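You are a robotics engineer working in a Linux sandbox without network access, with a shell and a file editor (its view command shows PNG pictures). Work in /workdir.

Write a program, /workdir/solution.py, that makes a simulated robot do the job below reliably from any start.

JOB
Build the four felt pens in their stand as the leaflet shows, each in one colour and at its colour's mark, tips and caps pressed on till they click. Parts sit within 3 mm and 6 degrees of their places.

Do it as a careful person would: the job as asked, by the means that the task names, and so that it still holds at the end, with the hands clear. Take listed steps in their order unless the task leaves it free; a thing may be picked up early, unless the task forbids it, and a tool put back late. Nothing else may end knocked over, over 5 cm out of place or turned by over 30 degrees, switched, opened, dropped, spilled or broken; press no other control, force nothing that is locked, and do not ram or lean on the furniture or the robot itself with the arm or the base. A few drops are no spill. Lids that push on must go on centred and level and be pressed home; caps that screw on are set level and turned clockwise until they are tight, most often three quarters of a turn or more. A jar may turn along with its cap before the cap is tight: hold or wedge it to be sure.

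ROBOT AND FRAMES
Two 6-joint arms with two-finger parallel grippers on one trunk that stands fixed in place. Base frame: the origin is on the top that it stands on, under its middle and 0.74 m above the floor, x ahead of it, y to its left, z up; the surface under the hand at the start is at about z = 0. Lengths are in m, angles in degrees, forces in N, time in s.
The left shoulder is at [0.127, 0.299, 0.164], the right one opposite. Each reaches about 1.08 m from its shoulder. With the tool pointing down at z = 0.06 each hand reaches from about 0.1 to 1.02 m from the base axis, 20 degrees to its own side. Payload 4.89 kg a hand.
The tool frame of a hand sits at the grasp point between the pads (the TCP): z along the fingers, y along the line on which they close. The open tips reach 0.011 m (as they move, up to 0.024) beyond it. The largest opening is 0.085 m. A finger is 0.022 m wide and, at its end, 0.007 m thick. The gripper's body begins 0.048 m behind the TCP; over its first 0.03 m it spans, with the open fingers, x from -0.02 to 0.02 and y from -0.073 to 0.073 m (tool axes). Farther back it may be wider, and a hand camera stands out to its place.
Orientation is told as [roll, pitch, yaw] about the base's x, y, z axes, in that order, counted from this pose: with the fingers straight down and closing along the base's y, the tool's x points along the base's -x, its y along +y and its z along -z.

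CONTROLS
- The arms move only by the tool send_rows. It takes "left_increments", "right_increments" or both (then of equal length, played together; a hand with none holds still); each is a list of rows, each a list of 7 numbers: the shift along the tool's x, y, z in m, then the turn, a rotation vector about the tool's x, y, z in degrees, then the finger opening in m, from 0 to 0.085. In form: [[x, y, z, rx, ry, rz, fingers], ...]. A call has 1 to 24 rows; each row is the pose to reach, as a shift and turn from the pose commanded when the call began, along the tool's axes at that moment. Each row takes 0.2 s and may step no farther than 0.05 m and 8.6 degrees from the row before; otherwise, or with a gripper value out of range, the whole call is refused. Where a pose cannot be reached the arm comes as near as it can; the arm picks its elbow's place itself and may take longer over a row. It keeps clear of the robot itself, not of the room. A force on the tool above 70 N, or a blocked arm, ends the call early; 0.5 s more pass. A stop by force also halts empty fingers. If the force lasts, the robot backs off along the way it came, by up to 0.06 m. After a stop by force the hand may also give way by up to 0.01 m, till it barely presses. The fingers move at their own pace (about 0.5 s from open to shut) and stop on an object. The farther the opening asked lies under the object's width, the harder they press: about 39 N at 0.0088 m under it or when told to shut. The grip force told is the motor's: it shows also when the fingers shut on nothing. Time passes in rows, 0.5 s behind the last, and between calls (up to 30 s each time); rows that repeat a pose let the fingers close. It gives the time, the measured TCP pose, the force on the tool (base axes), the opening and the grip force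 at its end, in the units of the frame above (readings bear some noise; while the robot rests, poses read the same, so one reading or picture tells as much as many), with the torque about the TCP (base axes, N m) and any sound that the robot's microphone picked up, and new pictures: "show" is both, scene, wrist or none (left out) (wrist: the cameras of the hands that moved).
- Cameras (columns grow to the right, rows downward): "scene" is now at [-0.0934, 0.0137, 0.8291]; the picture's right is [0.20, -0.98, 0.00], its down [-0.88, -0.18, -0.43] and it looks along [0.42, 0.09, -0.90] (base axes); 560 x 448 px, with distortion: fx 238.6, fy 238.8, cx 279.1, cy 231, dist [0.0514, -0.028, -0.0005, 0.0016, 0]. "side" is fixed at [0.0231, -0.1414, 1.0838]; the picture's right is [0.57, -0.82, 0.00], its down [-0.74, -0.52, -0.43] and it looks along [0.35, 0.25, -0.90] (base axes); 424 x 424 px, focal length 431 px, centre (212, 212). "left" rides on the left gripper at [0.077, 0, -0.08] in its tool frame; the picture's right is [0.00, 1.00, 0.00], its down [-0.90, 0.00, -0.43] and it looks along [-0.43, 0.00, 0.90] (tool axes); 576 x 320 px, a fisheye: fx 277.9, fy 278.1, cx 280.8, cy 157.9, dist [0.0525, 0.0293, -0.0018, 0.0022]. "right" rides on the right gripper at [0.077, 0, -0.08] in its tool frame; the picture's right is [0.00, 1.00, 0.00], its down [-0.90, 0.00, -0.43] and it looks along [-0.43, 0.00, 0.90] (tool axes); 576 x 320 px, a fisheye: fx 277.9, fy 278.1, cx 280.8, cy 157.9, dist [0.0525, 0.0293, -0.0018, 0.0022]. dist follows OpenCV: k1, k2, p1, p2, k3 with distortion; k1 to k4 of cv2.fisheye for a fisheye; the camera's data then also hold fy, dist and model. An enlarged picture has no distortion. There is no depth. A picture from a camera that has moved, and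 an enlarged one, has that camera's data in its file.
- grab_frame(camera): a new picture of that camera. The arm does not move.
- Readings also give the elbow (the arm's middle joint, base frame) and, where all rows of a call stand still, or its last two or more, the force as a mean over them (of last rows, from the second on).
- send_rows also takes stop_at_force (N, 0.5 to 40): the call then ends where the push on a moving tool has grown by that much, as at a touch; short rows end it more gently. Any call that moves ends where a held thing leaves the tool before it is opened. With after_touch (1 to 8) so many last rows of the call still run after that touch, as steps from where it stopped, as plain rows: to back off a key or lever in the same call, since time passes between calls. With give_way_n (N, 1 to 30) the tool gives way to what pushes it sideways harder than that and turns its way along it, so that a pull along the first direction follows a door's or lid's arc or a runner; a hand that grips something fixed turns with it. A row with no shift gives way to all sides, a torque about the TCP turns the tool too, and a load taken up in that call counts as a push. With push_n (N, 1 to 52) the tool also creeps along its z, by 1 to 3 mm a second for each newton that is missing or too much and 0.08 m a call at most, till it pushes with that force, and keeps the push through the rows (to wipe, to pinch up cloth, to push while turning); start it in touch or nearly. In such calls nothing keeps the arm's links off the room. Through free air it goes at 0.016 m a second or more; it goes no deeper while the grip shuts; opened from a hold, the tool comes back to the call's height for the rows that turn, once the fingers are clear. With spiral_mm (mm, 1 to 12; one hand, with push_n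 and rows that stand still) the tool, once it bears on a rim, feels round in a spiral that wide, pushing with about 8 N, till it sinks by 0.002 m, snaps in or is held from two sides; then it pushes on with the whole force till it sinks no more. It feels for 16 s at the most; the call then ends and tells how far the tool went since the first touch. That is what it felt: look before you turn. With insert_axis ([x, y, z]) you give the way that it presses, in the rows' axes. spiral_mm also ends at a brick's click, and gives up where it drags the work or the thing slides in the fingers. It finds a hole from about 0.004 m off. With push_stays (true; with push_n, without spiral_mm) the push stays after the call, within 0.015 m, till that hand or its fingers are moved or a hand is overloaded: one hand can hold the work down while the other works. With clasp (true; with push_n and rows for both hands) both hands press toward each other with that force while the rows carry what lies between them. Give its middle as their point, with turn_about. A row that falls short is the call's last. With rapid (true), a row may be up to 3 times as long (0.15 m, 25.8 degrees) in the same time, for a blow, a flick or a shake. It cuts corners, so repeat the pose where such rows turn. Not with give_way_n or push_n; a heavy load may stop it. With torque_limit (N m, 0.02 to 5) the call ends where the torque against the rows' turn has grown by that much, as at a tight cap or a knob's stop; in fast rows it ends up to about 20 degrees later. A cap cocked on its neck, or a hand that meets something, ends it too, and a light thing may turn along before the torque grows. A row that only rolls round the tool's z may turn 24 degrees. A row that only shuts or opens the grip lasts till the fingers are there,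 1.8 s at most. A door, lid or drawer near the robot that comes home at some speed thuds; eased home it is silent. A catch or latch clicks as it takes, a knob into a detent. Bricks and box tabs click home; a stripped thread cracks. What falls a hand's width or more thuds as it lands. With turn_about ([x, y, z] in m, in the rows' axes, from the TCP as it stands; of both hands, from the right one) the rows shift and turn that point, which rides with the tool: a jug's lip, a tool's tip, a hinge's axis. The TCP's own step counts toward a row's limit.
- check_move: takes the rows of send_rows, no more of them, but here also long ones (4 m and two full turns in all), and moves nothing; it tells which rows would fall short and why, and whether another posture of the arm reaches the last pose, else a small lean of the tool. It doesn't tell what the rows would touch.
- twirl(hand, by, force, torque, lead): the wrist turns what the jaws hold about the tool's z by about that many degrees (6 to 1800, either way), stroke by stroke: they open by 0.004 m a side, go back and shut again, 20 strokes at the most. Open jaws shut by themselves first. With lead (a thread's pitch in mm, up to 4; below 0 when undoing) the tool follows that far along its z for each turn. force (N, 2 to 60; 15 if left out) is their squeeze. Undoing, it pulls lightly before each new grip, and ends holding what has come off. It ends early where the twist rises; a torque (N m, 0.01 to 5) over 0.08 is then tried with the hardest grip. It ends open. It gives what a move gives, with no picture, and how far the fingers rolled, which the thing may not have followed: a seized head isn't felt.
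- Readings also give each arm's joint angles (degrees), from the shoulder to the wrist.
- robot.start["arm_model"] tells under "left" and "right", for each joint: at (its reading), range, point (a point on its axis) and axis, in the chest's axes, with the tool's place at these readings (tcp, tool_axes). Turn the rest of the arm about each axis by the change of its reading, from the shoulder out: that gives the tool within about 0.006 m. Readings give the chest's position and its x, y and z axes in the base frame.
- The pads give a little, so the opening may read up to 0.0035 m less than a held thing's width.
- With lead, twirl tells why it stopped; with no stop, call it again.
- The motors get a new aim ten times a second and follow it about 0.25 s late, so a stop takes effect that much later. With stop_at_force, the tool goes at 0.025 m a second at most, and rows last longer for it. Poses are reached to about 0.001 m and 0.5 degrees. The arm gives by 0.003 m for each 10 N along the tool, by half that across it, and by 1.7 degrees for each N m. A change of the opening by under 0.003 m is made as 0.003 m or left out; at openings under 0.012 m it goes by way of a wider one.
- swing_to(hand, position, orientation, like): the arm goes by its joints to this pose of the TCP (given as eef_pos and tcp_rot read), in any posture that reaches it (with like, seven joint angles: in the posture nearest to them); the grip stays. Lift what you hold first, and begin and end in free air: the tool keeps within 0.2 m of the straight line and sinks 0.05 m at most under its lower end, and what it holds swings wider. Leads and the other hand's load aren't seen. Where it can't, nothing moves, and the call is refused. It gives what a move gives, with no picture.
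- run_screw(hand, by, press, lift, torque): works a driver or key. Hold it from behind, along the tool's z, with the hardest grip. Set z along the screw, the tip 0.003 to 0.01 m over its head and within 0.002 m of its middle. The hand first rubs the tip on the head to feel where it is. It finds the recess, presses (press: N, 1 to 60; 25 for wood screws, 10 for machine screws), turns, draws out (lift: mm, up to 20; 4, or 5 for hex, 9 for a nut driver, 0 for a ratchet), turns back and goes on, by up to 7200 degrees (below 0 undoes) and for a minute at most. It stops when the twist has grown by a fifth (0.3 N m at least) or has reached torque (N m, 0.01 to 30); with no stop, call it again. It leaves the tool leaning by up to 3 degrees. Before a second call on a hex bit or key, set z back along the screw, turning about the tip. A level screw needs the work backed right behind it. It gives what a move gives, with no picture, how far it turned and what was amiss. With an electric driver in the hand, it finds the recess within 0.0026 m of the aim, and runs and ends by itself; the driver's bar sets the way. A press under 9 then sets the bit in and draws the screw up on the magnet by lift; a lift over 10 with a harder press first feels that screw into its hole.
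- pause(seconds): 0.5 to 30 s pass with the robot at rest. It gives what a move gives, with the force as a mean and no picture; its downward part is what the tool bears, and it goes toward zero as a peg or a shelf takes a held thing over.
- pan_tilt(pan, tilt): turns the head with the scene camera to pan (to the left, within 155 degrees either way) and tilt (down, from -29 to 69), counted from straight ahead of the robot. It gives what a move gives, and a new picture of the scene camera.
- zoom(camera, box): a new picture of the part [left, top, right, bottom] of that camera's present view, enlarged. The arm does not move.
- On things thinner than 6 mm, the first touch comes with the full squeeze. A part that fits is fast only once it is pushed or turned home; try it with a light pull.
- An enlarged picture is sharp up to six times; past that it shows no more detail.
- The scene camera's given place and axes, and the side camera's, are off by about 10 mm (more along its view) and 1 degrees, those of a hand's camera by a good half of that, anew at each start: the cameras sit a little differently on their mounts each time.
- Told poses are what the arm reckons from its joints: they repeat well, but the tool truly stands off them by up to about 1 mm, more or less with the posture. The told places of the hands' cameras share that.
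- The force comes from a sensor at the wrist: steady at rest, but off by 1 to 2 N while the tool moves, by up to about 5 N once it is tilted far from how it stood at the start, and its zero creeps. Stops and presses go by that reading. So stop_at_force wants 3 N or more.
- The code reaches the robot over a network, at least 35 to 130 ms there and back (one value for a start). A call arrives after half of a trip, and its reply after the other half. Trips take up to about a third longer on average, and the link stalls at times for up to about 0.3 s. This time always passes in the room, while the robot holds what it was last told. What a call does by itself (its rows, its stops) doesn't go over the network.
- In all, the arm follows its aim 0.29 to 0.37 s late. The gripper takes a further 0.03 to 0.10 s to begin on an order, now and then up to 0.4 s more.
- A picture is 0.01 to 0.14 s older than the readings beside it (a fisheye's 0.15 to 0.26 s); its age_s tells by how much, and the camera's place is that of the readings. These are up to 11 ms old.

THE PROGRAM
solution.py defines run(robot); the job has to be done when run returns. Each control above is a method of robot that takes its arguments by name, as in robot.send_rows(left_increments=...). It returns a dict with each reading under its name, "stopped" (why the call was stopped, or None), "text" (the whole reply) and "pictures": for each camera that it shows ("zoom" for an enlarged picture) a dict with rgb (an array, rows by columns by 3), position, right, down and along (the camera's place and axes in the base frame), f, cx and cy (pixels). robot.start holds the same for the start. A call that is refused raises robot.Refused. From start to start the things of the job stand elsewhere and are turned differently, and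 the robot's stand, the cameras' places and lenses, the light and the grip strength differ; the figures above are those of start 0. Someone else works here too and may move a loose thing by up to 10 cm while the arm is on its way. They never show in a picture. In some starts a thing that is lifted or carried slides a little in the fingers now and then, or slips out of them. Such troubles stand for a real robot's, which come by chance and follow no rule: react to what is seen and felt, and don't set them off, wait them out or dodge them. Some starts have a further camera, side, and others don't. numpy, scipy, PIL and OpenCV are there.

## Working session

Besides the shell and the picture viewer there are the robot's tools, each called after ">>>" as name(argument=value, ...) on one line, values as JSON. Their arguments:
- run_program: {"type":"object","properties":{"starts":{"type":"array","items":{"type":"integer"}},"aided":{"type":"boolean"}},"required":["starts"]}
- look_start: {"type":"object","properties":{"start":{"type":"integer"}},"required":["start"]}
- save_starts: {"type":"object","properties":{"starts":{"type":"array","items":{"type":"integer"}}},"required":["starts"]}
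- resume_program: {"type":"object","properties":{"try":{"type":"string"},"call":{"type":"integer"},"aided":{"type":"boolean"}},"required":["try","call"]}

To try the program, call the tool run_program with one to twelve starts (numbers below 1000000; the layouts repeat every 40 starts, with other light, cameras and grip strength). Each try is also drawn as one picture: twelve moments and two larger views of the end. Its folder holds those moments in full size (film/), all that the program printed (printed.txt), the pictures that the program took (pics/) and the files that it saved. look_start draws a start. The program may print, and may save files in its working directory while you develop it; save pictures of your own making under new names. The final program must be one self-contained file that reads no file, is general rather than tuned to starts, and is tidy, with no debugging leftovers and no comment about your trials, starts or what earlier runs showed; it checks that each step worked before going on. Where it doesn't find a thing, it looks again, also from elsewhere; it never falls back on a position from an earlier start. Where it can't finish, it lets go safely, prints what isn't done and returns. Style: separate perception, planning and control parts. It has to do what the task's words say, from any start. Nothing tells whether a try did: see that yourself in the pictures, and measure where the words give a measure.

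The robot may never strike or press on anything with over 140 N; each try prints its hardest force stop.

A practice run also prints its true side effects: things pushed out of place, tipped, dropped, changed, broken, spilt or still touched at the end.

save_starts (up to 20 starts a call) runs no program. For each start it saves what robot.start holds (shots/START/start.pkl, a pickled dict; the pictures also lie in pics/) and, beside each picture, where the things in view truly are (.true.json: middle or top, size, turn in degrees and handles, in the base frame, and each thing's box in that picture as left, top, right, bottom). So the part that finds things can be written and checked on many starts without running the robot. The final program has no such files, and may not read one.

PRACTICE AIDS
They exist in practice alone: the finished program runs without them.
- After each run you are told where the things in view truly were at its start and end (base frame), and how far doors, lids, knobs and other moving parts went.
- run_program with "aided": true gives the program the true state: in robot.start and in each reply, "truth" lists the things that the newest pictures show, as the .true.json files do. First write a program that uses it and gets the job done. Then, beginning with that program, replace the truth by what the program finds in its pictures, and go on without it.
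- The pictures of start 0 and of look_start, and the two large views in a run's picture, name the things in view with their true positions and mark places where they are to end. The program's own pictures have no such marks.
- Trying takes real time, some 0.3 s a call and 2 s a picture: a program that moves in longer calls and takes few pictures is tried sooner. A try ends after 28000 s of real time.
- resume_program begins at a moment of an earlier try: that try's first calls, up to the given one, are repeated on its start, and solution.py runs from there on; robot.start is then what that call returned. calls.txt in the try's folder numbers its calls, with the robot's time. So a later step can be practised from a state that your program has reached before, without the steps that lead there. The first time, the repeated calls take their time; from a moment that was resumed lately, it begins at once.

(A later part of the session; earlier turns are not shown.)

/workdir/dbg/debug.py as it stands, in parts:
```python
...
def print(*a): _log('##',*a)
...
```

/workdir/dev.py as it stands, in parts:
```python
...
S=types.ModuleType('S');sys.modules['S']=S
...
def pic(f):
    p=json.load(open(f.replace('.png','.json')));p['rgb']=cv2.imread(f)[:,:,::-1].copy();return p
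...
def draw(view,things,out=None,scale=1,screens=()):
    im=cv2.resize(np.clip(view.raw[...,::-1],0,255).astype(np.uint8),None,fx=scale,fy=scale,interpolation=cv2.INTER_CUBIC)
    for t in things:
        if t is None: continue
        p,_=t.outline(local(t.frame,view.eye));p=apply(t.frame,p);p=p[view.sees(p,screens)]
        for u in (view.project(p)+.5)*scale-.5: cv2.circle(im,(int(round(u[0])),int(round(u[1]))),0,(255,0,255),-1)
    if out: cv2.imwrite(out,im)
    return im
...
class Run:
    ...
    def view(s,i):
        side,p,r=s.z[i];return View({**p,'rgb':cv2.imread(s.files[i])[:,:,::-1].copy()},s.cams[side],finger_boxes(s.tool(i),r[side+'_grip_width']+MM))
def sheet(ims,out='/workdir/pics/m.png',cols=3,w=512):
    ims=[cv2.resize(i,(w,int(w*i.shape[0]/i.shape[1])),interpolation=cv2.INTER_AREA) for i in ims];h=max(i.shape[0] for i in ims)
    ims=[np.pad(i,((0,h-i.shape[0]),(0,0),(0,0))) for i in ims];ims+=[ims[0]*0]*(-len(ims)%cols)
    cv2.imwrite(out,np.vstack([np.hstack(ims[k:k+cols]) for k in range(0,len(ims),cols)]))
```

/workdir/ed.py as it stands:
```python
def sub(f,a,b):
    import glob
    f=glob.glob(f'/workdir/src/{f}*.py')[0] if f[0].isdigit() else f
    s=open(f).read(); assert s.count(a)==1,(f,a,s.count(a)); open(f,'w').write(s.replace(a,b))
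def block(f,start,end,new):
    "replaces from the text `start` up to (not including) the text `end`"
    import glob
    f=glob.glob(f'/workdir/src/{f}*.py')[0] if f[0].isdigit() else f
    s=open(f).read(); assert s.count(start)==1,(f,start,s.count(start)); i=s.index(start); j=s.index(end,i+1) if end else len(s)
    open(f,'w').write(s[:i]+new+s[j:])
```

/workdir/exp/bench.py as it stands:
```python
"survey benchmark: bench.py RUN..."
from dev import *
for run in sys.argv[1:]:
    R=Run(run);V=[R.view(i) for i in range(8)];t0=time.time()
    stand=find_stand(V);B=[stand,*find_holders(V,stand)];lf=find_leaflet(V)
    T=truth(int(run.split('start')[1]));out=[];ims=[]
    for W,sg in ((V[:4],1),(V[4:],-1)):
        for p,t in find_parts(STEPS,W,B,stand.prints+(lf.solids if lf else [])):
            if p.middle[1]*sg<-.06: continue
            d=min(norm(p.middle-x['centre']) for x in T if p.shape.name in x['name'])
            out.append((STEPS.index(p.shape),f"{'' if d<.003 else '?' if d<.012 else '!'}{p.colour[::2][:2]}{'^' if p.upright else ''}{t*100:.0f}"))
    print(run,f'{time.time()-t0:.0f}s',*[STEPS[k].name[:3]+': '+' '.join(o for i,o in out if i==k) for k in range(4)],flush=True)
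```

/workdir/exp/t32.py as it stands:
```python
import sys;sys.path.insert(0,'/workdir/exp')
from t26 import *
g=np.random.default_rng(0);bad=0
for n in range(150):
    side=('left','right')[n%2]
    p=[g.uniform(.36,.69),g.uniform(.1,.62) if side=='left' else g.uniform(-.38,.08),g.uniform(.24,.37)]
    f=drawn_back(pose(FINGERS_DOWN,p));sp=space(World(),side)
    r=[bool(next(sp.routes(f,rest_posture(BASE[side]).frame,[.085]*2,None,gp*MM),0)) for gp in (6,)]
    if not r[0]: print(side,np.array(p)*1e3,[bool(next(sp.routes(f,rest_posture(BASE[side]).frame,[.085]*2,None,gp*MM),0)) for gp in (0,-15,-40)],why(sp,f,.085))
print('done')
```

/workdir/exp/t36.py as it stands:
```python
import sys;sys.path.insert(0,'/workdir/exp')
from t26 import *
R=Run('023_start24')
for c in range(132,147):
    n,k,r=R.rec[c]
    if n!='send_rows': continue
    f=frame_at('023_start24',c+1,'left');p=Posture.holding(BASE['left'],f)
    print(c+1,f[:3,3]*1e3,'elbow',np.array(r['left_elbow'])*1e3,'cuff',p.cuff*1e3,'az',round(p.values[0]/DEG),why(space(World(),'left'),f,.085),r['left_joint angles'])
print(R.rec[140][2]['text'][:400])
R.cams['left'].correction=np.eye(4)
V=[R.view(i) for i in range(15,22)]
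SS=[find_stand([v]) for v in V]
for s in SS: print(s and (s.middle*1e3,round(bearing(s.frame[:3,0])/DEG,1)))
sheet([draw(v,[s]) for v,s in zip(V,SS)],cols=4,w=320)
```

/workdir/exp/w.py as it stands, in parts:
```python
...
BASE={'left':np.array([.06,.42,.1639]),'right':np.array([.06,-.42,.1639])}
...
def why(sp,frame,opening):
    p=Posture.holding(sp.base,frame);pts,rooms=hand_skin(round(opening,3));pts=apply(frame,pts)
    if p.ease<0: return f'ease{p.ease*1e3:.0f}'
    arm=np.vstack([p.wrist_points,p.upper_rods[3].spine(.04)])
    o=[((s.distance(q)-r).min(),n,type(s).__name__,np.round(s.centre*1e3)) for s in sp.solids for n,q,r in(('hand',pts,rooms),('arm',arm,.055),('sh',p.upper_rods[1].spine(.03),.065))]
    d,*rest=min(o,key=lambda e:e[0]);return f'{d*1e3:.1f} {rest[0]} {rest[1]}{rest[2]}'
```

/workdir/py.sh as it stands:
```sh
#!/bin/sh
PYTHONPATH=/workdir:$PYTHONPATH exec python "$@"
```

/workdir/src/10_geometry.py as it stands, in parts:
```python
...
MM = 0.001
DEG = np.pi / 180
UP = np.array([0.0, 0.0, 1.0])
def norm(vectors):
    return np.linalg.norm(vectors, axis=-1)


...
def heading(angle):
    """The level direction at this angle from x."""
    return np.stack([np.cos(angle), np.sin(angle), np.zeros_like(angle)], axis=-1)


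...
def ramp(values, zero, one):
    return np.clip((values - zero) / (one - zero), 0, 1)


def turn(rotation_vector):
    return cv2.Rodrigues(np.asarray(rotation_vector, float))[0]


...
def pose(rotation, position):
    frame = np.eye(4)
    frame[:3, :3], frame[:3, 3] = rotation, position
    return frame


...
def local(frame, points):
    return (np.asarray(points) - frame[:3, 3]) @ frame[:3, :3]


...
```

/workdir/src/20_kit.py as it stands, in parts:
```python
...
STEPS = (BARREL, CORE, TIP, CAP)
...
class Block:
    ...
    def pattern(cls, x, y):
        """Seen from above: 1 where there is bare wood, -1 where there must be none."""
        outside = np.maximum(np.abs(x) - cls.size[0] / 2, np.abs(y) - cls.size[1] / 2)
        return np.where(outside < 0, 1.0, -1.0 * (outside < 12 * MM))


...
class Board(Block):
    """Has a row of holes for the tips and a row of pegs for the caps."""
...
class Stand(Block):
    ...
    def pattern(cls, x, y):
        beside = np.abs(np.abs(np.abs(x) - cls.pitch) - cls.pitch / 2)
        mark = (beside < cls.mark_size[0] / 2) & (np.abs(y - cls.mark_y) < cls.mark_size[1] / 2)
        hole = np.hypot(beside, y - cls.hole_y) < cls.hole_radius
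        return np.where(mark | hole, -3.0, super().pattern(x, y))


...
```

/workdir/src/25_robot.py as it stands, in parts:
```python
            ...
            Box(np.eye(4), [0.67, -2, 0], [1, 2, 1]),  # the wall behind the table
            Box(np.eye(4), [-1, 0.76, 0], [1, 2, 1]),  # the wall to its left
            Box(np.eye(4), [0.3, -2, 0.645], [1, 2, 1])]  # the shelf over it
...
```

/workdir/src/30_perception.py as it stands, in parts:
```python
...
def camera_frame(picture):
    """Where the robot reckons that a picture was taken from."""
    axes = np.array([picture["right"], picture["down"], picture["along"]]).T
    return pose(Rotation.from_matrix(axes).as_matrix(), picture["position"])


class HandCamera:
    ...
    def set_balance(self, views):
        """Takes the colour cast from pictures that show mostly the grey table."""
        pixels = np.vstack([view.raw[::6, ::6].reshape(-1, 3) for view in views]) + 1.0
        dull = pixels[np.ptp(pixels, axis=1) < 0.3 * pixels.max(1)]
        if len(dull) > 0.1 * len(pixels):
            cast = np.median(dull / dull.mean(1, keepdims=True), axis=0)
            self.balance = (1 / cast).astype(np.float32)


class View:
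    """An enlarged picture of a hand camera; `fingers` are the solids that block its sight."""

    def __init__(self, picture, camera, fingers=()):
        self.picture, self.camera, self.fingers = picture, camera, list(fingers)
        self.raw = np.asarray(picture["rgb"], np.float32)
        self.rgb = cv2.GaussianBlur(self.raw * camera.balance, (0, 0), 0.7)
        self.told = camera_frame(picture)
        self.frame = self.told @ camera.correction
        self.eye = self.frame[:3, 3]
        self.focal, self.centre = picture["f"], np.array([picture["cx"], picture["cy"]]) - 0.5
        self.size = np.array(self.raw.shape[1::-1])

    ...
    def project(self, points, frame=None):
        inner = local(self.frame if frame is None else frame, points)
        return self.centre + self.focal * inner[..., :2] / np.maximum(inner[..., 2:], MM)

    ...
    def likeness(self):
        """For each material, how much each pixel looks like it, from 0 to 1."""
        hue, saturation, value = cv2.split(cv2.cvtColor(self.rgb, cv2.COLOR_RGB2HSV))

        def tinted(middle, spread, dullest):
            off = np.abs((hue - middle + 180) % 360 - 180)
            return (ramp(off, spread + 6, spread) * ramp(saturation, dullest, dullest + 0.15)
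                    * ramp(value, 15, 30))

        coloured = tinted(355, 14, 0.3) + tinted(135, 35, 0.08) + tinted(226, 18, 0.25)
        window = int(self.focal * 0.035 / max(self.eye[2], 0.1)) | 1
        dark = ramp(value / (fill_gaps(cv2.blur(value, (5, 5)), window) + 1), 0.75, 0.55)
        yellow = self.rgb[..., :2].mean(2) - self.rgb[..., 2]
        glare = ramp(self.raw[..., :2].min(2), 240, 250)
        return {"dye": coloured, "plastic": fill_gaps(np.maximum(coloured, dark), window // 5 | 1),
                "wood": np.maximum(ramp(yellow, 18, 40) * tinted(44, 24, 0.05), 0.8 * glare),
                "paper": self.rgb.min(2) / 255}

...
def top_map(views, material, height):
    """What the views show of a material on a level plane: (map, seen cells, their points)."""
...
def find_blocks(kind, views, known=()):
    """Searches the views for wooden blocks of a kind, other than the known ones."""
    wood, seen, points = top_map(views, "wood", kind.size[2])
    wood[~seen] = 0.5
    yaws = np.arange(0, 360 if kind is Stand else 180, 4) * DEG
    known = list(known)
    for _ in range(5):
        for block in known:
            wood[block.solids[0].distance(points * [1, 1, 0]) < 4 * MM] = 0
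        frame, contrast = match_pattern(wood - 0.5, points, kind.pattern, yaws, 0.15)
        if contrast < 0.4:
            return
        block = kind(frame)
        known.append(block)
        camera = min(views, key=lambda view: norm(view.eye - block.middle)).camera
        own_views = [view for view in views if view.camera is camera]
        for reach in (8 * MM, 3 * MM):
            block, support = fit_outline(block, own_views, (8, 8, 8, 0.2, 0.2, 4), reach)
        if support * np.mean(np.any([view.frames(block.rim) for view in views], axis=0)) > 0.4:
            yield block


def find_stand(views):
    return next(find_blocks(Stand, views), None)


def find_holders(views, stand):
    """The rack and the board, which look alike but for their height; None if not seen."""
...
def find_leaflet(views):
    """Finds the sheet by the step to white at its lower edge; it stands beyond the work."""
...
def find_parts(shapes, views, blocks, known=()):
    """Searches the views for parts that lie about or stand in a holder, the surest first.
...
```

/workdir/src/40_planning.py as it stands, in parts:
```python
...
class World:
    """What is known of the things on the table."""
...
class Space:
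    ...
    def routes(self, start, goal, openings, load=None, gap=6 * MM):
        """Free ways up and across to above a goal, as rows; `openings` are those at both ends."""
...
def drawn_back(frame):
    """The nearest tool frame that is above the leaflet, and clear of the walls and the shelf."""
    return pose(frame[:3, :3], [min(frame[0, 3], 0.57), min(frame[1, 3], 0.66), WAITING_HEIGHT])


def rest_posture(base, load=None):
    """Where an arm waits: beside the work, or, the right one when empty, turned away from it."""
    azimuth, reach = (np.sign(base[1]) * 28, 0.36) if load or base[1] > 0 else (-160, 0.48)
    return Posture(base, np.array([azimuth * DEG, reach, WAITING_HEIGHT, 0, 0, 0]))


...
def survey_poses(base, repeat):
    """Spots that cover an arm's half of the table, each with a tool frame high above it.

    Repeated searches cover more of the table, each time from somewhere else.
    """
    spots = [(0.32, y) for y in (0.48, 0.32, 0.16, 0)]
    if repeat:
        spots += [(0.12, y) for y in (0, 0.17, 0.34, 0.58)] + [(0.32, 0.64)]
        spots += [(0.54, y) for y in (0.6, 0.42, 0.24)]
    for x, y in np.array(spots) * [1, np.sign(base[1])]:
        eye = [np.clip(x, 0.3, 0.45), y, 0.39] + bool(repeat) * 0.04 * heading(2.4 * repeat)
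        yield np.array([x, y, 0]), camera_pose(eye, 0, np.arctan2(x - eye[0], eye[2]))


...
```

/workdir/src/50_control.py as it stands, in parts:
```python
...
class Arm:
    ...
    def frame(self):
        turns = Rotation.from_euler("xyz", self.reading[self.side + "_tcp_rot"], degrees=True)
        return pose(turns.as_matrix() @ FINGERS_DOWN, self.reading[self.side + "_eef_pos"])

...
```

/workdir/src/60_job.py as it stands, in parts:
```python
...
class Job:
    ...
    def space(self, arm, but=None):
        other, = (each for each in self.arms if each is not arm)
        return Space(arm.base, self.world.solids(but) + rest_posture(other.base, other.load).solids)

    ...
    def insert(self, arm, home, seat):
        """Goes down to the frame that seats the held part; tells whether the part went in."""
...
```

View /workdir/pics/m.png

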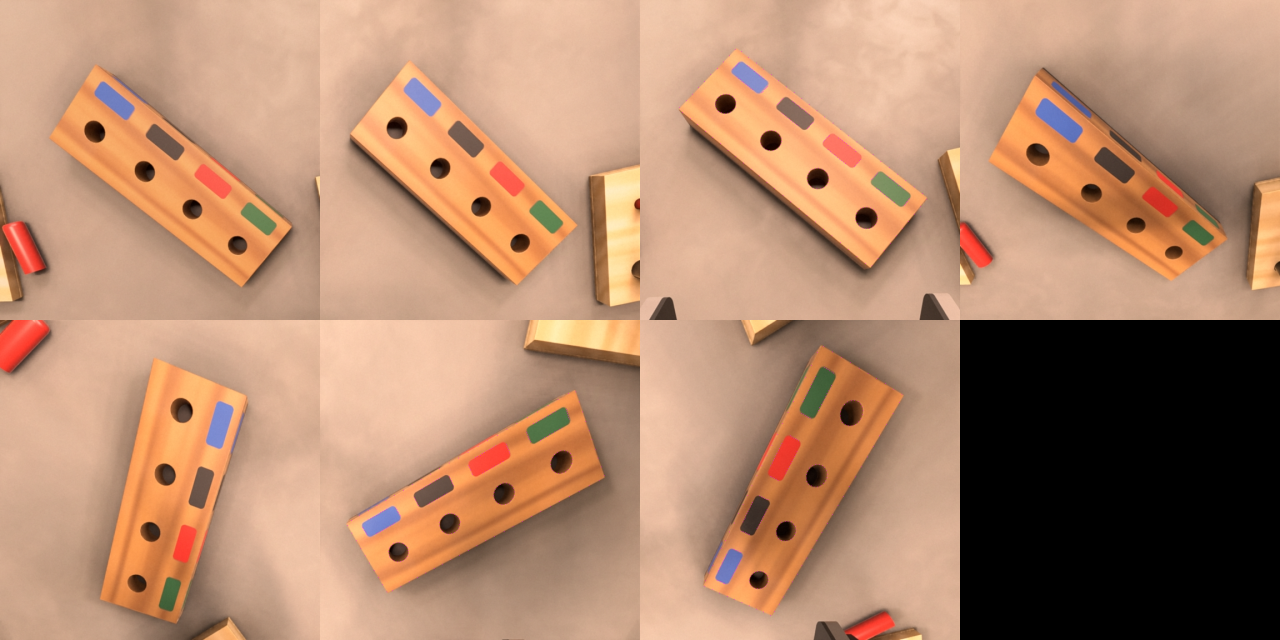

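```bash
cd /workdir && cat > exp/t37.py <<'EOF'
from dev import *
R=Run('023_start24');np.set_printoptions(precision=2)
for side,ids in(('left',range(4)),('right',range(4,8))):
    px=np.vstack([R.view(i).raw[::6,::6].reshape(-1,3) for i in ids])+1;s=np.ptp(px,axis=1)/px.max(1)
    print(side,R.cams[side].balance,'sat pct',np.percentile(s,[10,25,50,75]),(s<.3).mean())
v=R.view(15)
for name,(x,y) in(('wood',(300,330)),('wood',(220,260)),('table',(450,100)),('table',(150,480))):
    c=v.rgb[y-4:y+4,x-4:x+4].mean((0,1));print(name,c,cv2.cvtColor(c[None,None],cv2.COLOR_RGB2HSV)[0,0],v.likeness['wood'][y,x])
ims=[draw(R.view(i),[]) for i in (0,1,29)]+[cv2.cvtColor((v.likeness['wood']*255).astype(np.uint8),cv2.COLOR_GRAY2BGR)]
v=R.view(0)
for i,im in zip((0,29),(ims[0],ims[2])):
    v=R.view(i)
    for y in(.6,.65,.7,.75):
        for x in(.2,.3): u=v.project(np.array([x,y,0]));cv2.circle(im,tuple(int(a) for a in u),3,(255,0,0),-1);cv2.putText(im,f'{y}',tuple(int(a) for a in u),0,.6,(255,0,0))
sheet(ims,cols=4,w=320)
EOF
./py.sh exp/t37.py; ls runs/023_start24/pics | head -5; cat runs/023_start8/printed.txt | head -3
```

```text
left [1. 1. 1.] sat pct [0.3  0.32 0.33 0.38] 0.0763888888888889
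right [0.9  1.   1.12] sat pct [0.17 0.18 0.2  0.22] 0.8672146267361112
wood [243.62 160.35  97.45] [ 25.82   0.6  243.62] 1.0
wood [245.34 163.    98.64] [ 26.32   0.6  245.34] 1.0
table [219.69 179.66 153.  ] [ 23.99   0.3  219.69] 1.0
table [209.4  169.09 142.65] [ 23.76   0.32 209.4 ] 1.0
000_left.json
000_left.png
000_right.json
000_right.png
000_scene.json
```

View /workdir/pics/m.png

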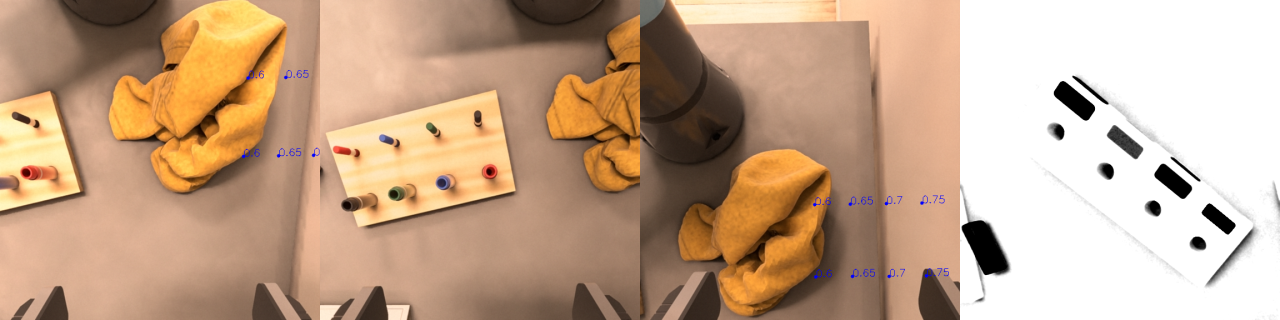

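```bash
cd /workdir && cat > exp/t38.py <<'EOF'
from dev import *
def proj(p,P):
    q=local(camera_frame(p),P.reshape(-1,3));K=np.array([[p['f'],0,p['cx']],[0,p.get('fy',p['f']),p['cy']],[0,0,1.]]);d=np.array(p.get('dist',np.zeros(5)),float)
    u=(cv2.fisheye.projectPoints(q[None],np.zeros(3),np.zeros(3),K,d)[0] if len(d)==4 else cv2.projectPoints(q,np.zeros(3),np.zeros(3),K,d)[0]).reshape(-1,2)
    u[(q[:,2]<.02)|(norm(q[:,:2])>q[:,2]*(5 if len(d)==4 else 1.6))]=-9;return u.reshape(*P.shape[:2],2).astype(np.float32)
xs=np.arange(.95,-.1,-.004);ys=np.arange(1.05,.2,-.004);x,y=np.meshgrid(xs,ys,indexing='ij');P=np.stack([x,y,0*x],-1)
ims=[]
for st in range(29):
    d=f'shots/{st}/pics' if st<20 else f'runs/023_start{st}/pics'
    p=pic(d+'/000_left.png');im=cv2.remap(p['rgb'][...,::-1],proj(p,P),None,1)
    for yy in(.7,.8,.9): c=int((1.05-yy)/.004);im[::6,c]=(255,0,0)
    for xx in(.6,.7,.8): c=int((.95-xx)/.004);im[c,::6]=(0,0,255)
    cv2.putText(im,str(st),(3,255),0,.6,(0,255,0),2);ims.append(im)
sheet(ims,cols=8,w=190)
EOF
./py.sh exp/t38.py
```

```text
(no output)
```

View /workdir/pics/m.png

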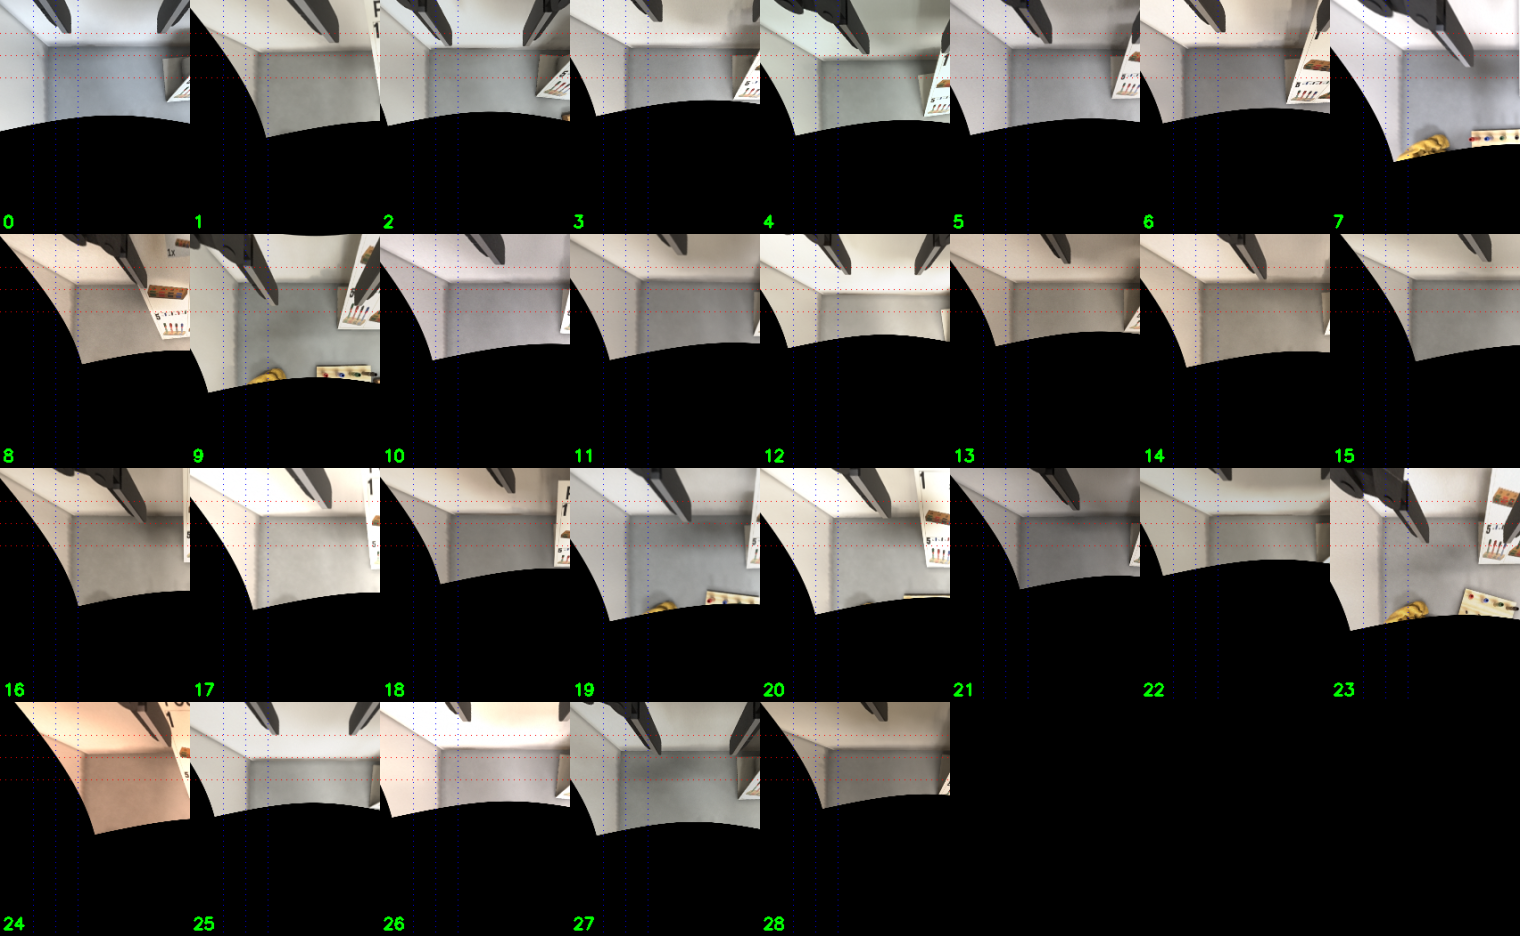

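```bash
cd /workdir && cat > /tmp/e4.py <<'EOF'
from ed import *
sub('25','[-1, 0.76, 0]','[-1, 0.66, 0]')
sub('40','min(frame[1, 3], 0.66)','min(frame[1, 3], 0.47)')
sub('40','''        eye = [np.clip(x, 0.3, 0.45), y, 0.39] + bool(repeat) * 0.04 * heading(2.4 * repeat)
''','''        eye = np.array([np.clip(x, 0.3, 0.45), min(y, 0.45), 0.39])
        eye += bool(repeat) * 0.04 * heading(2.4 * repeat)
''')
block('30','''        dull = pixels[np.ptp''','''

class View''','''        tints = pixels / pixels.mean(1, keepdims=True)
        cast = np.median(tints, axis=0)
        for share in (0.6, 0.5, 0.4):
            off = norm(tints - cast)
            cast = np.median(tints[off <= np.quantile(off, share)], axis=0)
        self.balance = (1 / cast).astype(np.float32)
''')
EOF
./py.sh /tmp/e4.py; cat > exp/t39.py <<'EOF'
import sys;sys.path.insert(0,'/workdir/exp')
from t26 import *
np.set_printoptions(precision=3)
for f in sorted(glob.glob('runs/02[123]*/log.txt')):
    R=Run(f.split('/')[1]);o=[]
    for side,ids in(('left',range(4)),('right',range(4,8))):
        px=np.vstack([R.view(i).raw[::6,::6].reshape(-1,3) for i in ids])+1;d=px[np.ptp(px,axis=1)<.3*px.max(1)]
        old=1/np.median(d/d.mean(1,keepdims=True),axis=0);e=np.abs(old-R.cams[side].balance).max();sat=(px.max(1)>250).mean()
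        if e>.006 or sat>.2: print(R.name,side,old,R.cams[side].balance,'saturated',round(sat,2))
for side in BASE:
  sp=space(World(),side)
  for rep in range(8):
    at_=rest_posture(BASE[side]).frame;bad=[]
    for spot,g in survey_poses(BASE[side],rep):
        if next(sp.routes(at_,g,[.085]*2),0): at_=g
        else: bad.append((spot[:2],why(sp,g,.085)))
    if bad: print(side,rep,bad)
print(why(space(World(),'left'),rest_posture(BASE['left']).frame,.085))
EOF
export OMP_NUM_THREADS=1; ./py.sh exp/t39.py & ./py.sh exp/t32.py; wait
```

```text
021_start0 right [0.971 1.012 1.019] [0.996 1.014 0.989] saturated 0.02
021_start6 left [0.962 1.006 1.035] [0.968 1.006 1.028] saturated 0.05
021_start6 right [0.916 1.006 1.096] [0.906 1.006 1.108] saturated 0.09
021_start7 left [1.01  1.011 0.979] [1.014 1.012 0.976] saturated 0.25
021_start7 right [1.    1.016 0.984] [1.008 1.017 0.976] saturated 0.05
022_start17 left [0.964 0.992 1.049] [0.965 0.992 1.047] saturated 0.3
022_start18 right [0.95  1.    1.055] [0.957 0.998 1.048] saturated 0.09
022_start6 left [0.962 1.006 1.035] [0.968 1.006 1.028] saturated 0.05
022_start6 right [0.916 1.006 1.096] [0.906 1.006 1.108] saturated 0.09
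022_start7 left [1.01  1.011 0.979] [1.014 1.012 0.975] saturated 0.25
022_start7 right [1.    1.016 0.984] [1.008 1.017 0.976] saturated 0.05
doneTraceback (most recent call last):
  File "/workdir/exp/t39.py", line 5, in <module>
    R=Run(f.split('/')[1]);o=[]
  File "/workdir/dev.py", line 37, in __init__
    for k,c in s.cams.items(): c.set_balance([s.view(i) for i in range(8) if s.z[i][0]==k])
                                                                             ~~~^^^
IndexError: list index out of range
```

```bash
cd /workdir && cat > /tmp/e5.py <<'EOF'
from ed import *
block('30','''        cast = np.median(tints, axis=0)
''','''

class View''','''        usual = tints[norm(tints - np.median(tints, axis=0)) < 0.15]
        self.balance = (1 / np.median(usual, axis=0)).astype(np.float32)
''')
sub('exp/t39.py',"    R=Run(f","    if '022_start8' in f: continue\n    R=Run(f")
EOF
./py.sh /tmp/e5.py; export OMP_NUM_THREADS=1; ./py.sh exp/t39.py & ./py.sh exp/bench.py 023_start24 022_start7 022_start17; ./py.sh exp/t36.py | tail -7; wait
```

```text
(array([267.5, -11.1,  24.8]), np.float64(-130.0))
(array([264.4, -11.2,  24.4]), np.float64(-130.1))
(array([264.5, -11.1,  26.3]), np.float64(-130.2))
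(array([269.4, -11.2,  23.8]), np.float64(-130.1))
(array([269.8, -12. ,  24.5]), np.float64(-130.1))
(array([267.4,  -7. ,  24.5]), np.float64(-130.1))
(array([269.3,  -6.8,  24.3]), np.float64(-130.1))
021_start0 right [0.971 1.012 1.019] [0.977 1.012 1.012] saturated 0.02
021_start7 left [1.01  1.011 0.979] [1.011 1.011 0.978] saturated 0.25
022_start17 left [0.964 0.992 1.049] [0.964 0.992 1.048] saturated 0.3
022_start7 left [1.01  1.011 0.979] [1.011 1.011 0.978] saturated 0.25
023_start24 left [0.846 1.02  1.194] [0.826 1.028 1.228] saturated 0.19
left 1 [(array([0.54, 0.6 ]), '-6.0 arm Box[650.   0. 822.]'), (array([0.54, 0.42]), '-6.0 arm Box[650.   0. 822.]'), (array([0.54, 0.24]), '-6.0 arm Box[650.   0. 822.]')]
left 2 [(array([0.54, 0.6 ]), '-0.7 arm Box[650.   0. 822.]'), (array([0.54, 0.42]), '-0.7 arm Box[650.   0. 822.]'), (array([0.54, 0.24]), '-0.7 arm Box[650.   0. 822.]')]
left 3 [(array([0.12, 0.58]), '7.4 arm Box[   0. 1330.  500.]'), (array([0.54, 0.6 ]), '3.5 arm Box[650.   0. 822.]'), (array([0.54, 0.42]), '3.5 arm Box[650.   0. 822.]'), (array([0.54, 0.24]), '3.5 arm Box[650.   0. 822.]')]
left 4 [(array([0.54, 0.6 ]), '-7.3 arm Box[650.   0. 822.]'), (array([0.54, 0.42]), '-7.3 arm Box[650.   0. 822.]'), (array([0.54, 0.24]), '-7.3 arm Box[650.   0. 822.]')]
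left 5 [(array([0.54, 0.6 ]), '5.5 arm Box[650.   0. 822.]'), (array([0.54, 0.42]), '5.5 arm Box[650.   0. 822.]'), (array([0.54, 0.24]), '5.5 arm Box[650.   0. 822.]')]
left 6 [(array([0.54, 0.6 ]), '-3.1 arm Box[650.   0. 822.]'), (array([0.54, 0.42]), '-3.1 arm Box[650.   0. 822.]'), (array([0.54, 0.24]), '-3.1 arm Box[650.   0. 822.]')]
left 7 [(array([0.54, 0.6 ]), '-4.4 arm Box[650.   0. 822.]'), (array([0.54, 0.42]), '-4.4 arm Box[650.   0. 822.]'), (array([0.54, 0.24]), '-4.4 arm Box[650.   0. 822.]')]
right 1 [(array([ 0.54, -0.6 ]), '-6.0 arm Box[650.   0. 822.]'), (array([ 0.54, -0.42]), '-6.0 arm Box[650.   0. 822.]'), (array([ 0.54, -0.24]), '-6.0 arm Box[650.   0. 822.]')]
right 2 [(array([ 0.54, -0.6 ]), '-0.7 arm Box[650.   0. 822.]'), (array([ 0.54, -0.42]), '-0.7 arm Box[650.   0. 822.]'), (array([ 0.54, -0.24]), '-0.7 arm Box[650.   0. 822.]')]
right 3 [(array([ 0.54, -0.6 ]), '3.5 arm Box[650.   0. 822.]'), (array([ 0.54, -0.42]), '3.5 arm Box[650.   0. 822.]'), (array([ 0.54, -0.24]), '3.5 arm Box[650.   0. 822.]')]
right 4 [(array([ 0.54, -0.6 ]), '-7.3 arm Box[650.   0. 822.]'), (array([ 0.54, -0.42]), '-7.3 arm Box[650.   0. 822.]'), (array([ 0.54, -0.24]), '-7.3 arm Box[650.   0. 822.]')]
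right 5 [(array([ 0.54, -0.6 ]), '5.5 arm Box[650.   0. 822.]'), (array([ 0.54, -0.42]), '5.5 arm Box[650.   0. 822.]'), (array([ 0.54, -0.24]), '5.5 arm Box[650.   0. 822.]')]
right 6 [(array([ 0.54, -0.6 ]), '-3.1 arm Box[650.   0. 822.]'), (array([ 0.54, -0.42]), '-3.1 arm Box[650.   0. 822.]'), (array([ 0.54, -0.24]), '-3.1 arm Box[650.   0. 822.]')]
right 7 [(array([ 0.54, -0.6 ]), '-4.4 arm Box[650.   0. 822.]'), (array([ 0.54, -0.42]), '-4.4 arm Box[650.   0. 822.]'), (array([ 0.54, -0.24]), '-4.4 arm Box[650.   0. 822.]')]
10.0 arm Box[650.   0. 822.]Traceback (most recent call last):
  File "/workdir/exp/bench.py", line 8, in <module>
    for p,t in find_parts(STEPS,W,B,stand.prints+(lf.solids if lf else [])):
               ~~~~~~~~~~^^^^^^^^^^^^^^^^^^^^^^^^^^^^^^^^^^^^^^^^^^^^^^^^^^
  File "/workdir/src/30_perception.py", line 538, in find_parts
    try_out([part for block in blocks for part in block.slots if part.shape in shapes], None)
                                                  ^^^^^^^^^^^
AttributeError: 'NoneType' object has no attribute 'slots'
```

```bash
cd /workdir && cat > exp/t40.py <<'EOF'
from dev import *
R=Run('023_start24');V=[R.view(i) for i in range(8)]
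old=S.fit_outline
def fo(t,v,*a,**k):
    r=old(t,v,*a,**k);print(type(t).__name__,t.middle*1e3,r[0].middle*1e3,round(r[1],2));return r
S.fit_outline=fo
om=S.match_pattern
def mp(*a):
    r=om(*a);print('pattern',r[0][:2,3]*1e3,round(r[1],2));return r
S.match_pattern=mp
st=find_stand(V);print(find_holders(V,st))
w=top_map(V,'wood',.016)[0]
sheet([np.clip(V[i].rgb[...,::-1],0,255).astype(np.uint8) for i in (1,5)]+[cv2.cvtColor((w*255).astype(np.uint8),cv2.COLOR_GRAY2BGR)],w=420)
EOF
./py.sh exp/t40.py
```

```text
pattern [269.7  -9.3] 0.83
Stand [269.7  -9.3  30. ] [269.3 -10.2  29.9] 0.99
Stand [269.3 -10.2  29.9] [269.3 -10.2  29.9] 0.99
pattern [241.7 556.7] 0.54
Board [241.7 556.7  16. ] [240.9 555.3  21.8] 0.25
Board [240.9 555.3  21.8] [242.  554.6  23.1] 0.25
pattern [ 313.7 -319.3] 0.45
Board [ 313.7 -319.3   16. ] [ 315.9 -304.9   15.9] 0.98
Board [ 315.9 -304.9   15.9] [ 315.9 -304.8   15.9] 0.98
pattern [303.7 258.7] 0.32
(None, Board(frame=array([[ 0. , -1. , -0. ,  0.3],
       [ 1. ,  0. ,  0. , -0.3],
       [-0. , -0. ,  1. , -0. ],
       [ 0. ,  0. ,  0. ,  1. ]])))
```

View /workdir/pics/m.png

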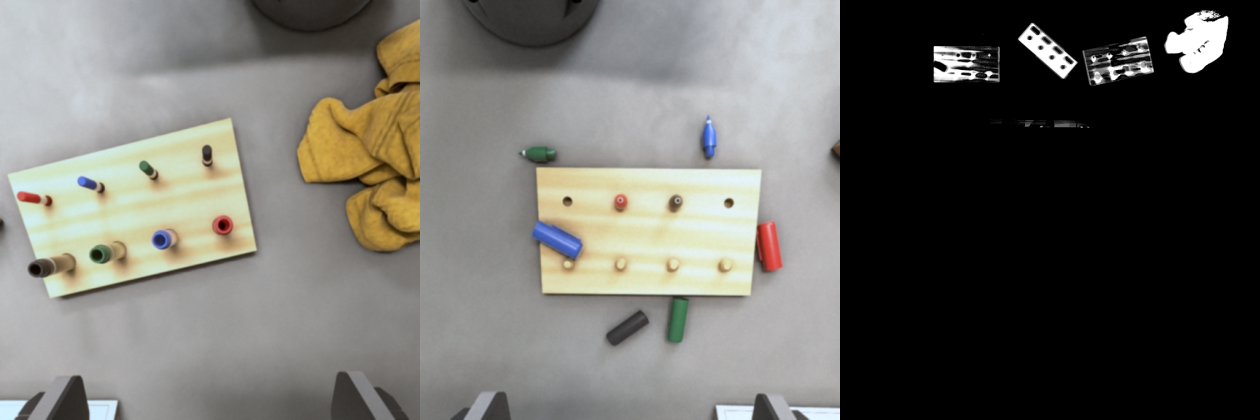

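```bash
cd /workdir && cat > /tmp/e6.py <<'EOF'
from ed import *
sub('30','''        self.rgb = cv2.GaussianBlur(self.raw * camera.balance, (0, 0), 0.7)
''','''        self.rgb = cv2.GaussianBlur(camera.balanced(self.raw), (0, 0), 0.7)
''')
sub('30','''.astype(np.float32)


class View''','''.astype(np.float32)

    def balanced(self, raw):
        """A picture without the cast; a channel at its limit is taken to be the brightest."""
        rgb = raw * self.balance
        return rgb + ramp(raw, 238, 250) * (rgb.max(2, keepdims=True) - rgb)


class View''')
sub('30','tinted(44, 24, 0.05)','tinted(47, 27, 0.05)')
sub('40','''        eye = np.array([np.clip(x, 0.3, 0.45), min(y, 0.45), 0.39])
''','''        eye = np.array([np.clip(x, 0.3, 0.43), min(y, 0.44), 0.39 if x < 0.4 else 0.365])
''')
EOF
./py.sh /tmp/e6.py; cat > exp/t41.py <<'EOF'
from dev import *
om=S.match_pattern;C=[]
def mp(*a):
    r=om(*a);C.append(f'{r[0][1,3]*1e3:.0f}:{r[1]:.2f}');return r
S.match_pattern=mp
for run in sys.argv[1:]:
    R=Run(run);V=[R.view(i) for i in range(8)];C.clear()
    st=find_stand(V);h=find_holders(V,st);lf=find_leaflet(V);print(run,*C,[b and round(b.frame[2,3]*1e3,1) for b in h],lf and lf.frame[:2,3]*1e3,flush=True)
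EOF
export OMP_NUM_THREADS=1; (./py.sh exp/t41.py 023_start{23,24,26,28} 021_start{0,1,3,4,5,11} > /tmp/b1 & ./py.sh exp/t41.py 022_start{6,7,9,10,12,13,14,15,16,17,18} > /tmp/b2; wait); cat /tmp/b1 /tmp/b2 | sed 's/np.float64//g'
```

```text
023_start23 110:0.84 354:0.75 -154:0.56 180:0.86 [(-0.4), (-1.1)] [524.5 179.6]
023_start24 -9:0.83 245:0.57 559:0.56 -319:0.48 -7:0.85 [(-0.2), (-0.2)] [525.7  -7.3]
023_start26 124:0.82 310:0.74 -206:0.70 66:0.92 [(-0.7), (-0.4)] [501.2  65.7]
023_start28 -41:0.86 -255:0.83 283:0.80 57:0.95 [(-0.7), (-0.0)] [504.8  56.8]
021_start0 122:0.85 368:0.82 -156:0.70 98:0.94 [(-0.6), (-0.6)] [509.6  98.3]
021_start1 -15:0.85 267:0.73 -255:0.62 -1:0.88 [(-1.2), (-0.3)] [503.5  -1.2]
021_start3 94:0.81 320:0.77 -206:0.69 114:0.91 [(-0.4), (-0.4)] [517.6 114. ]
021_start4 4:0.76 336:0.76 -204:0.67 108:0.89 [(-0.0), (-0.8)] [451.4 107.7]
021_start5 42:0.87 318:0.76 -204:0.73 118:0.93 [(-0.3), (-1.0)] [516.2 118.2]
021_start11 -20:0.80 -256:0.77 270:0.75 18:0.93 [(-0.2), (-1.2)] [502.5  18.3]
022_start6 133:0.85 383:0.80 -155:0.51 193:0.89 [(-0.8), (-0.3)] [501.2 192.7]
022_start7 6:0.81 290:0.73 -256:0.69 -20:0.94 [(0.5), (-0.9)] [523.6 -19.7]
022_start9 117:0.80 367:0.81 -157:0.70 177:0.87 [(0.2), (-0.3)] [525.4 177.4]
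022_start10 -21:0.81 269:0.71 -255:0.67 31:0.91 [(-0.4), (-0.6)] [502.8  30.9]
022_start12 91:0.79 325:0.72 -205:0.48 7:0.91 [(0.4), (-0.1)] [453.1   6.7]
022_start13 60:0.87 302:0.67 -214:0.55 66:0.96 [(0.5), (-0.0)] [513.4  66. ]
022_start14 88:0.83 346:0.80 -204:0.56 20:0.88 [(-0.6), (-0.1)] [512.6  20.1]
022_start15 22:0.87 -304:0.71 242:0.70 -86:0.86 [(-0.7), (-0.2)] [508.4 -86.4]
022_start16 50:0.88 -254:0.75 284:0.74 20:0.84 [(-0.3), (-0.3)] [524.2  19.5]
022_start17 8:0.81 -254:0.75 248:0.65 30:0.88 [(0.8), (0.3)] [516.1  30.3]
022_start18 -37:0.84 273:0.76 -255:0.72 57:0.89 [(0.4), (0.3)] [509.   56.7]
```

```bash
cd /workdir && cat > exp/t42.py <<'EOF'
from dev import *
import os
runs=[f.split('/')[1] for f in sorted(glob.glob('runs/02[23]*/log.txt')) if '022_start8' not in f]+[f'021_start{k}' for k in (0,1,3,4,5,11)]
res={}
for run in runs:
    R=Run(run);V=[R.view(i) for i in range(8)]
    l=[l for l in open(f'runs/{run}/log.txt') if ' stock ' in l][0]
    B=[Board(pose(turn(float(y)*DEG*UP),np.array(p.split(),float)*MM)) for p,y in re.findall(r'(?:Rack|Board) \[(.*?)\] (\S+)',l)]
    for lo,hi in((18,40),(12,28),(10,22),(8,18)):
      for g in(0,1):
        for v in V:
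            hue,s,val=cv2.split(cv2.cvtColor(v.rgb,cv2.COLOR_RGB2HSV));y=v.rgb[...,:2].mean(2)-v.rgb[...,2]
            t=ramp(np.abs(hue-47),33,27)*(1 if g else ramp(s,.05,.2))
            v.__dict__['likeness']={'wood':np.maximum(ramp(y,lo,hi)*t,.8*ramp(v.raw[...,:2].min(2),240,250))}
        w,seen,P=top_map(V,'wood',.016)
        for b in B:
            q=local(b.frame,P);k=Board.pattern(q[...,0],q[...,1]);res.setdefault((lo,hi,g),[]).append((w[k>0].mean()-w[k<0].mean(),w[k<0].mean()))
np.set_printoptions(precision=2)
for k,v in res.items(): v=np.array(v);print(k,np.sort(v[:,0])[[0,1,2,5,20]],'outside',np.sort(v[:,1])[-3:])
EOF
./py.sh exp/t42.py
```

```text
(18, 40, 0) [0.49 0.49 0.53 0.58 0.74] outside [0.12 0.12 0.14]
(18, 40, 1) [0.55 0.57 0.58 0.65 0.77] outside [0.13 0.13 0.14]
(12, 28, 0) [0.51 0.54 0.55 0.61 0.74] outside [0.16 0.16 0.17]
(12, 28, 1) [0.62 0.66 0.67 0.71 0.77] outside [0.17 0.18 0.18]
(10, 22, 0) [0.5  0.52 0.54 0.61 0.73] outside [0.18 0.19 0.19]
(10, 22, 1) [0.6  0.67 0.68 0.71 0.75] outside [0.2  0.2  0.23]
(8, 18, 0) [0.48 0.5  0.53 0.6  0.71] outside [0.19 0.2  0.21]
(8, 18, 1) [0.56 0.66 0.69 0.69 0.74] outside [0.22 0.22 0.28]
```

```bash
cd /workdir && cat > /tmp/e7.py <<'EOF'
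from ed import *
sub('30','ramp(yellow, 18, 40) * tinted(47, 27, 0.05)','ramp(yellow, 12, 28) * tinted(47, 27)')
sub('30','def tinted(middle, spread, dullest):','def tinted(middle, spread, dullest=-1.0):')
sub('30','''        if contrast < 0.4:
            return
''','''        if contrast < 0.33:
            return
''')
EOF
./py.sh /tmp/e7.py; export OMP_NUM_THREADS=1; (./py.sh exp/bench.py 023_start{23,24,26,28} 021_start{0,4} > /tmp/b1 & ./py.sh exp/bench.py 022_start{6,7,9,12,14,17} > /tmp/b2; wait); cat /tmp/b1 /tmp/b2; ./py.sh exp/t41.py 023_start24 022_start{6,12,13} | sed 's/np.float64//g'; for s in 8 2 19 20 21 22 25 27; do ls runs/023_start$s/pics | grep -c zoom.png; done | xargs
```

```text
022_start6 29s bar: bu^90 rd^82 ge^81 ba^77 ink: ba^89 ge^87 bu^83 rd^80 tip: rd89 ba81 ge72 !ba54 bu^49 cap: !bu91 rd85 ge81 ba^78
022_start7 26s bar: ge^73 ba^71 rd^68 bu^60 ink: bu^84 rd^80 ge^74 ba^71 !ba^56 tip: ge91 rd88 bu88 ba70 cap: rd^90 ba^86 ge81 !bu76
022_start9 33s bar: bu^81 rd^75 ge^73 ba^71 ink: bu^84 rd^84 ba^83 ge^81 tip: ba88 bu86 rd83 ge82 cap: rd86 rd88 ge^86 !bu82 ba79
022_start12 33s bar: rd^72 bu^69 ge^68 ba^63 !ba59 ink: ba^87 rd^80 !ge^77 !bu^73 !ba64 tip: rd89 ba^80 ge75 bu^72 cap: ge88 ba^85 rd81 bu^79
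022_start14 37s bar: rd^79 bu^74 ge^73 ba^70 ink: ge^85 rd^84 bu^84 ba^83 tip: rd85 ba^84 bu83 ge81 cap: !bu92 ge86 rd76 ba73
022_start17 30s bar: bu^71 rd^67 ba^63 ge^62 ink: ba^70 rd^67 ge^65 bu^55 tip: rd93 ge82 ba82 bu80 cap: rd95 !bu89 ba^85 ?ge81
023_start24 -9:0.79 245:0.72 -305:0.65 -7:0.85 [(-0.2), (-0.2)] [525.7  -7.3]
022_start6 133:0.80 383:0.78 -161:0.60 193:0.89 [(-0.8), (-0.3)] [501.2 192.7]
022_start12 91:0.74 325:0.74 -205:0.64 7:0.91 [(0.4), (-0.1)] [453.1   6.7]
022_start13 60:0.83 302:0.73 -214:0.71 66:0.96 [(0.5), (-0.0)] [513.4  66. ]
22 22 22 22 22 22 22 22Traceback (most recent call last):
  File "/workdir/exp/bench.py", line 10, in <module>
    d=min(norm(p.middle-x['centre']) for x in T if p.shape.name in x['name'])
ValueError: min() iterable argument is empty
```

```bash
cd /workdir; ls -la --time-style=full-iso runs/023_start{8,2,19,20,21,22,25,27}/printed.txt | cut -c25-; for s in 8 2 20 27 23 24 28; do ls -l --time-style=full-iso runs/023_start$s/pics/*zoom.png | awk 'NR==1||NR==22||NR==23{printf "%s ",substr($7,1,8)}'; echo $s; done; free -g | head -2; cat > exp/t43.py <<'EOF'
from dev import *
import resource,cProfile,pstats
R=Run('023_start23');V=[R.view(i) for i in range(8)];m=lambda:resource.getrusage(0).ru_maxrss//1024
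print(m());st=find_stand(V);B=[st,*find_holders(V,st)];lf=find_leaflet(V);print(m())
cProfile.run('find_parts(STEPS,V[:4],B,st.prints+lf.solids);find_parts(STEPS,V[4:],B,st.prints+lf.solids)','/tmp/p');print(m())
pstats.Stats('/tmp/p').sort_stats('cumtime').print_stats(16)
EOF
OMP_NUM_THREADS=1 ./py.sh exp/t43.py | grep -v '^$' | cut -c1-130
```

```text
 0 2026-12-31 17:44:27.769674521 +0000 runs/023_start19/printed.txt
 0 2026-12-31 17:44:27.651197087 +0000 runs/023_start2/printed.txt
 0 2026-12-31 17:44:52.108892470 +0000 runs/023_start20/printed.txt
 0 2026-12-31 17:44:40.651308073 +0000 runs/023_start21/printed.txt
 0 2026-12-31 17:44:40.382077962 +0000 runs/023_start22/printed.txt
 0 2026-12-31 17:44:38.497168854 +0000 runs/023_start25/printed.txt
 0 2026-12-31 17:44:55.126441868 +0000 runs/023_start27/printed.txt
 0 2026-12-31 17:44:27.380040163 +0000 runs/023_start8/printed.txt
00:00:00 00:00:00 8
00:00:00 00:00:00 2
00:00:00 00:00:00 20
00:00:00 00:00:00 27
00:00:00 00:00:00 00:00:00 23
00:00:00 00:00:00 00:00:00 24
00:00:00 00:00:00 00:00:00 28
               total        used        free      shared  buff/cache   available
Mem:               3           0           3           0           0           3
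184
260
316
Thu Dec 31 19:00:30 2026    /tmp/p
         9762926 function calls (9762105 primitive calls) in 28.671 seconds
   Ordered by: cumulative time
   List reduced from 288 to 16 due to restriction <16>
   ncalls  tottime  percall  cumtime  percall filename:lineno(function)
        1    0.000    0.000   28.674   28.674 {built-in method builtins.exec}
        1    0.000    0.000   28.674   28.674 <string>:1(<module>)
        2    0.000    0.000   28.673   14.337 /workdir/src/30_perception.py:524(find_parts)
        8    0.094    0.012   16.394    2.049 /workdir/src/30_perception.py:380(loose_guesses)
      281    0.004    0.000   12.045    0.043 /workdir/src/30_perception.py:458(refine_part)
       10    0.001    0.000   10.707    1.071 /workdir/src/30_perception.py:531(try_out)
      281    0.045    0.000   10.576    0.038 /workdir/src/30_perception.py:180(fit_outline)
     4694    0.076    0.000   10.011    0.002 /workdir/src/30_perception.py:147(measure_outline)
   617230    8.944    0.000    8.944    0.000 {method 'reduce' of 'numpy.ufunc' objects}
      386    1.036    0.003    7.343    0.019 /workdir/src/30_perception.py:335(is_supported)
     9184    0.148    0.000    7.217    0.001 /workdir/src/30_perception.py:82(sees)
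      240    0.108    0.000    6.911    0.029 /workdir/src/30_perception.py:367(rough_scores)
   116512    1.775    0.000    6.753    0.000 /workdir/src/10_geometry.py:120(hides)
      916    1.347    0.001    5.750    0.006 /workdir/src/20_kit.py:292(ground_height)
     6344    0.014    0.000    5.147    0.001 /workdir/src/20_kit.py:149(outline)
     6344    0.934    0.000    5.134    0.001 /workdir/src/20_kit.py:48(outline)
```

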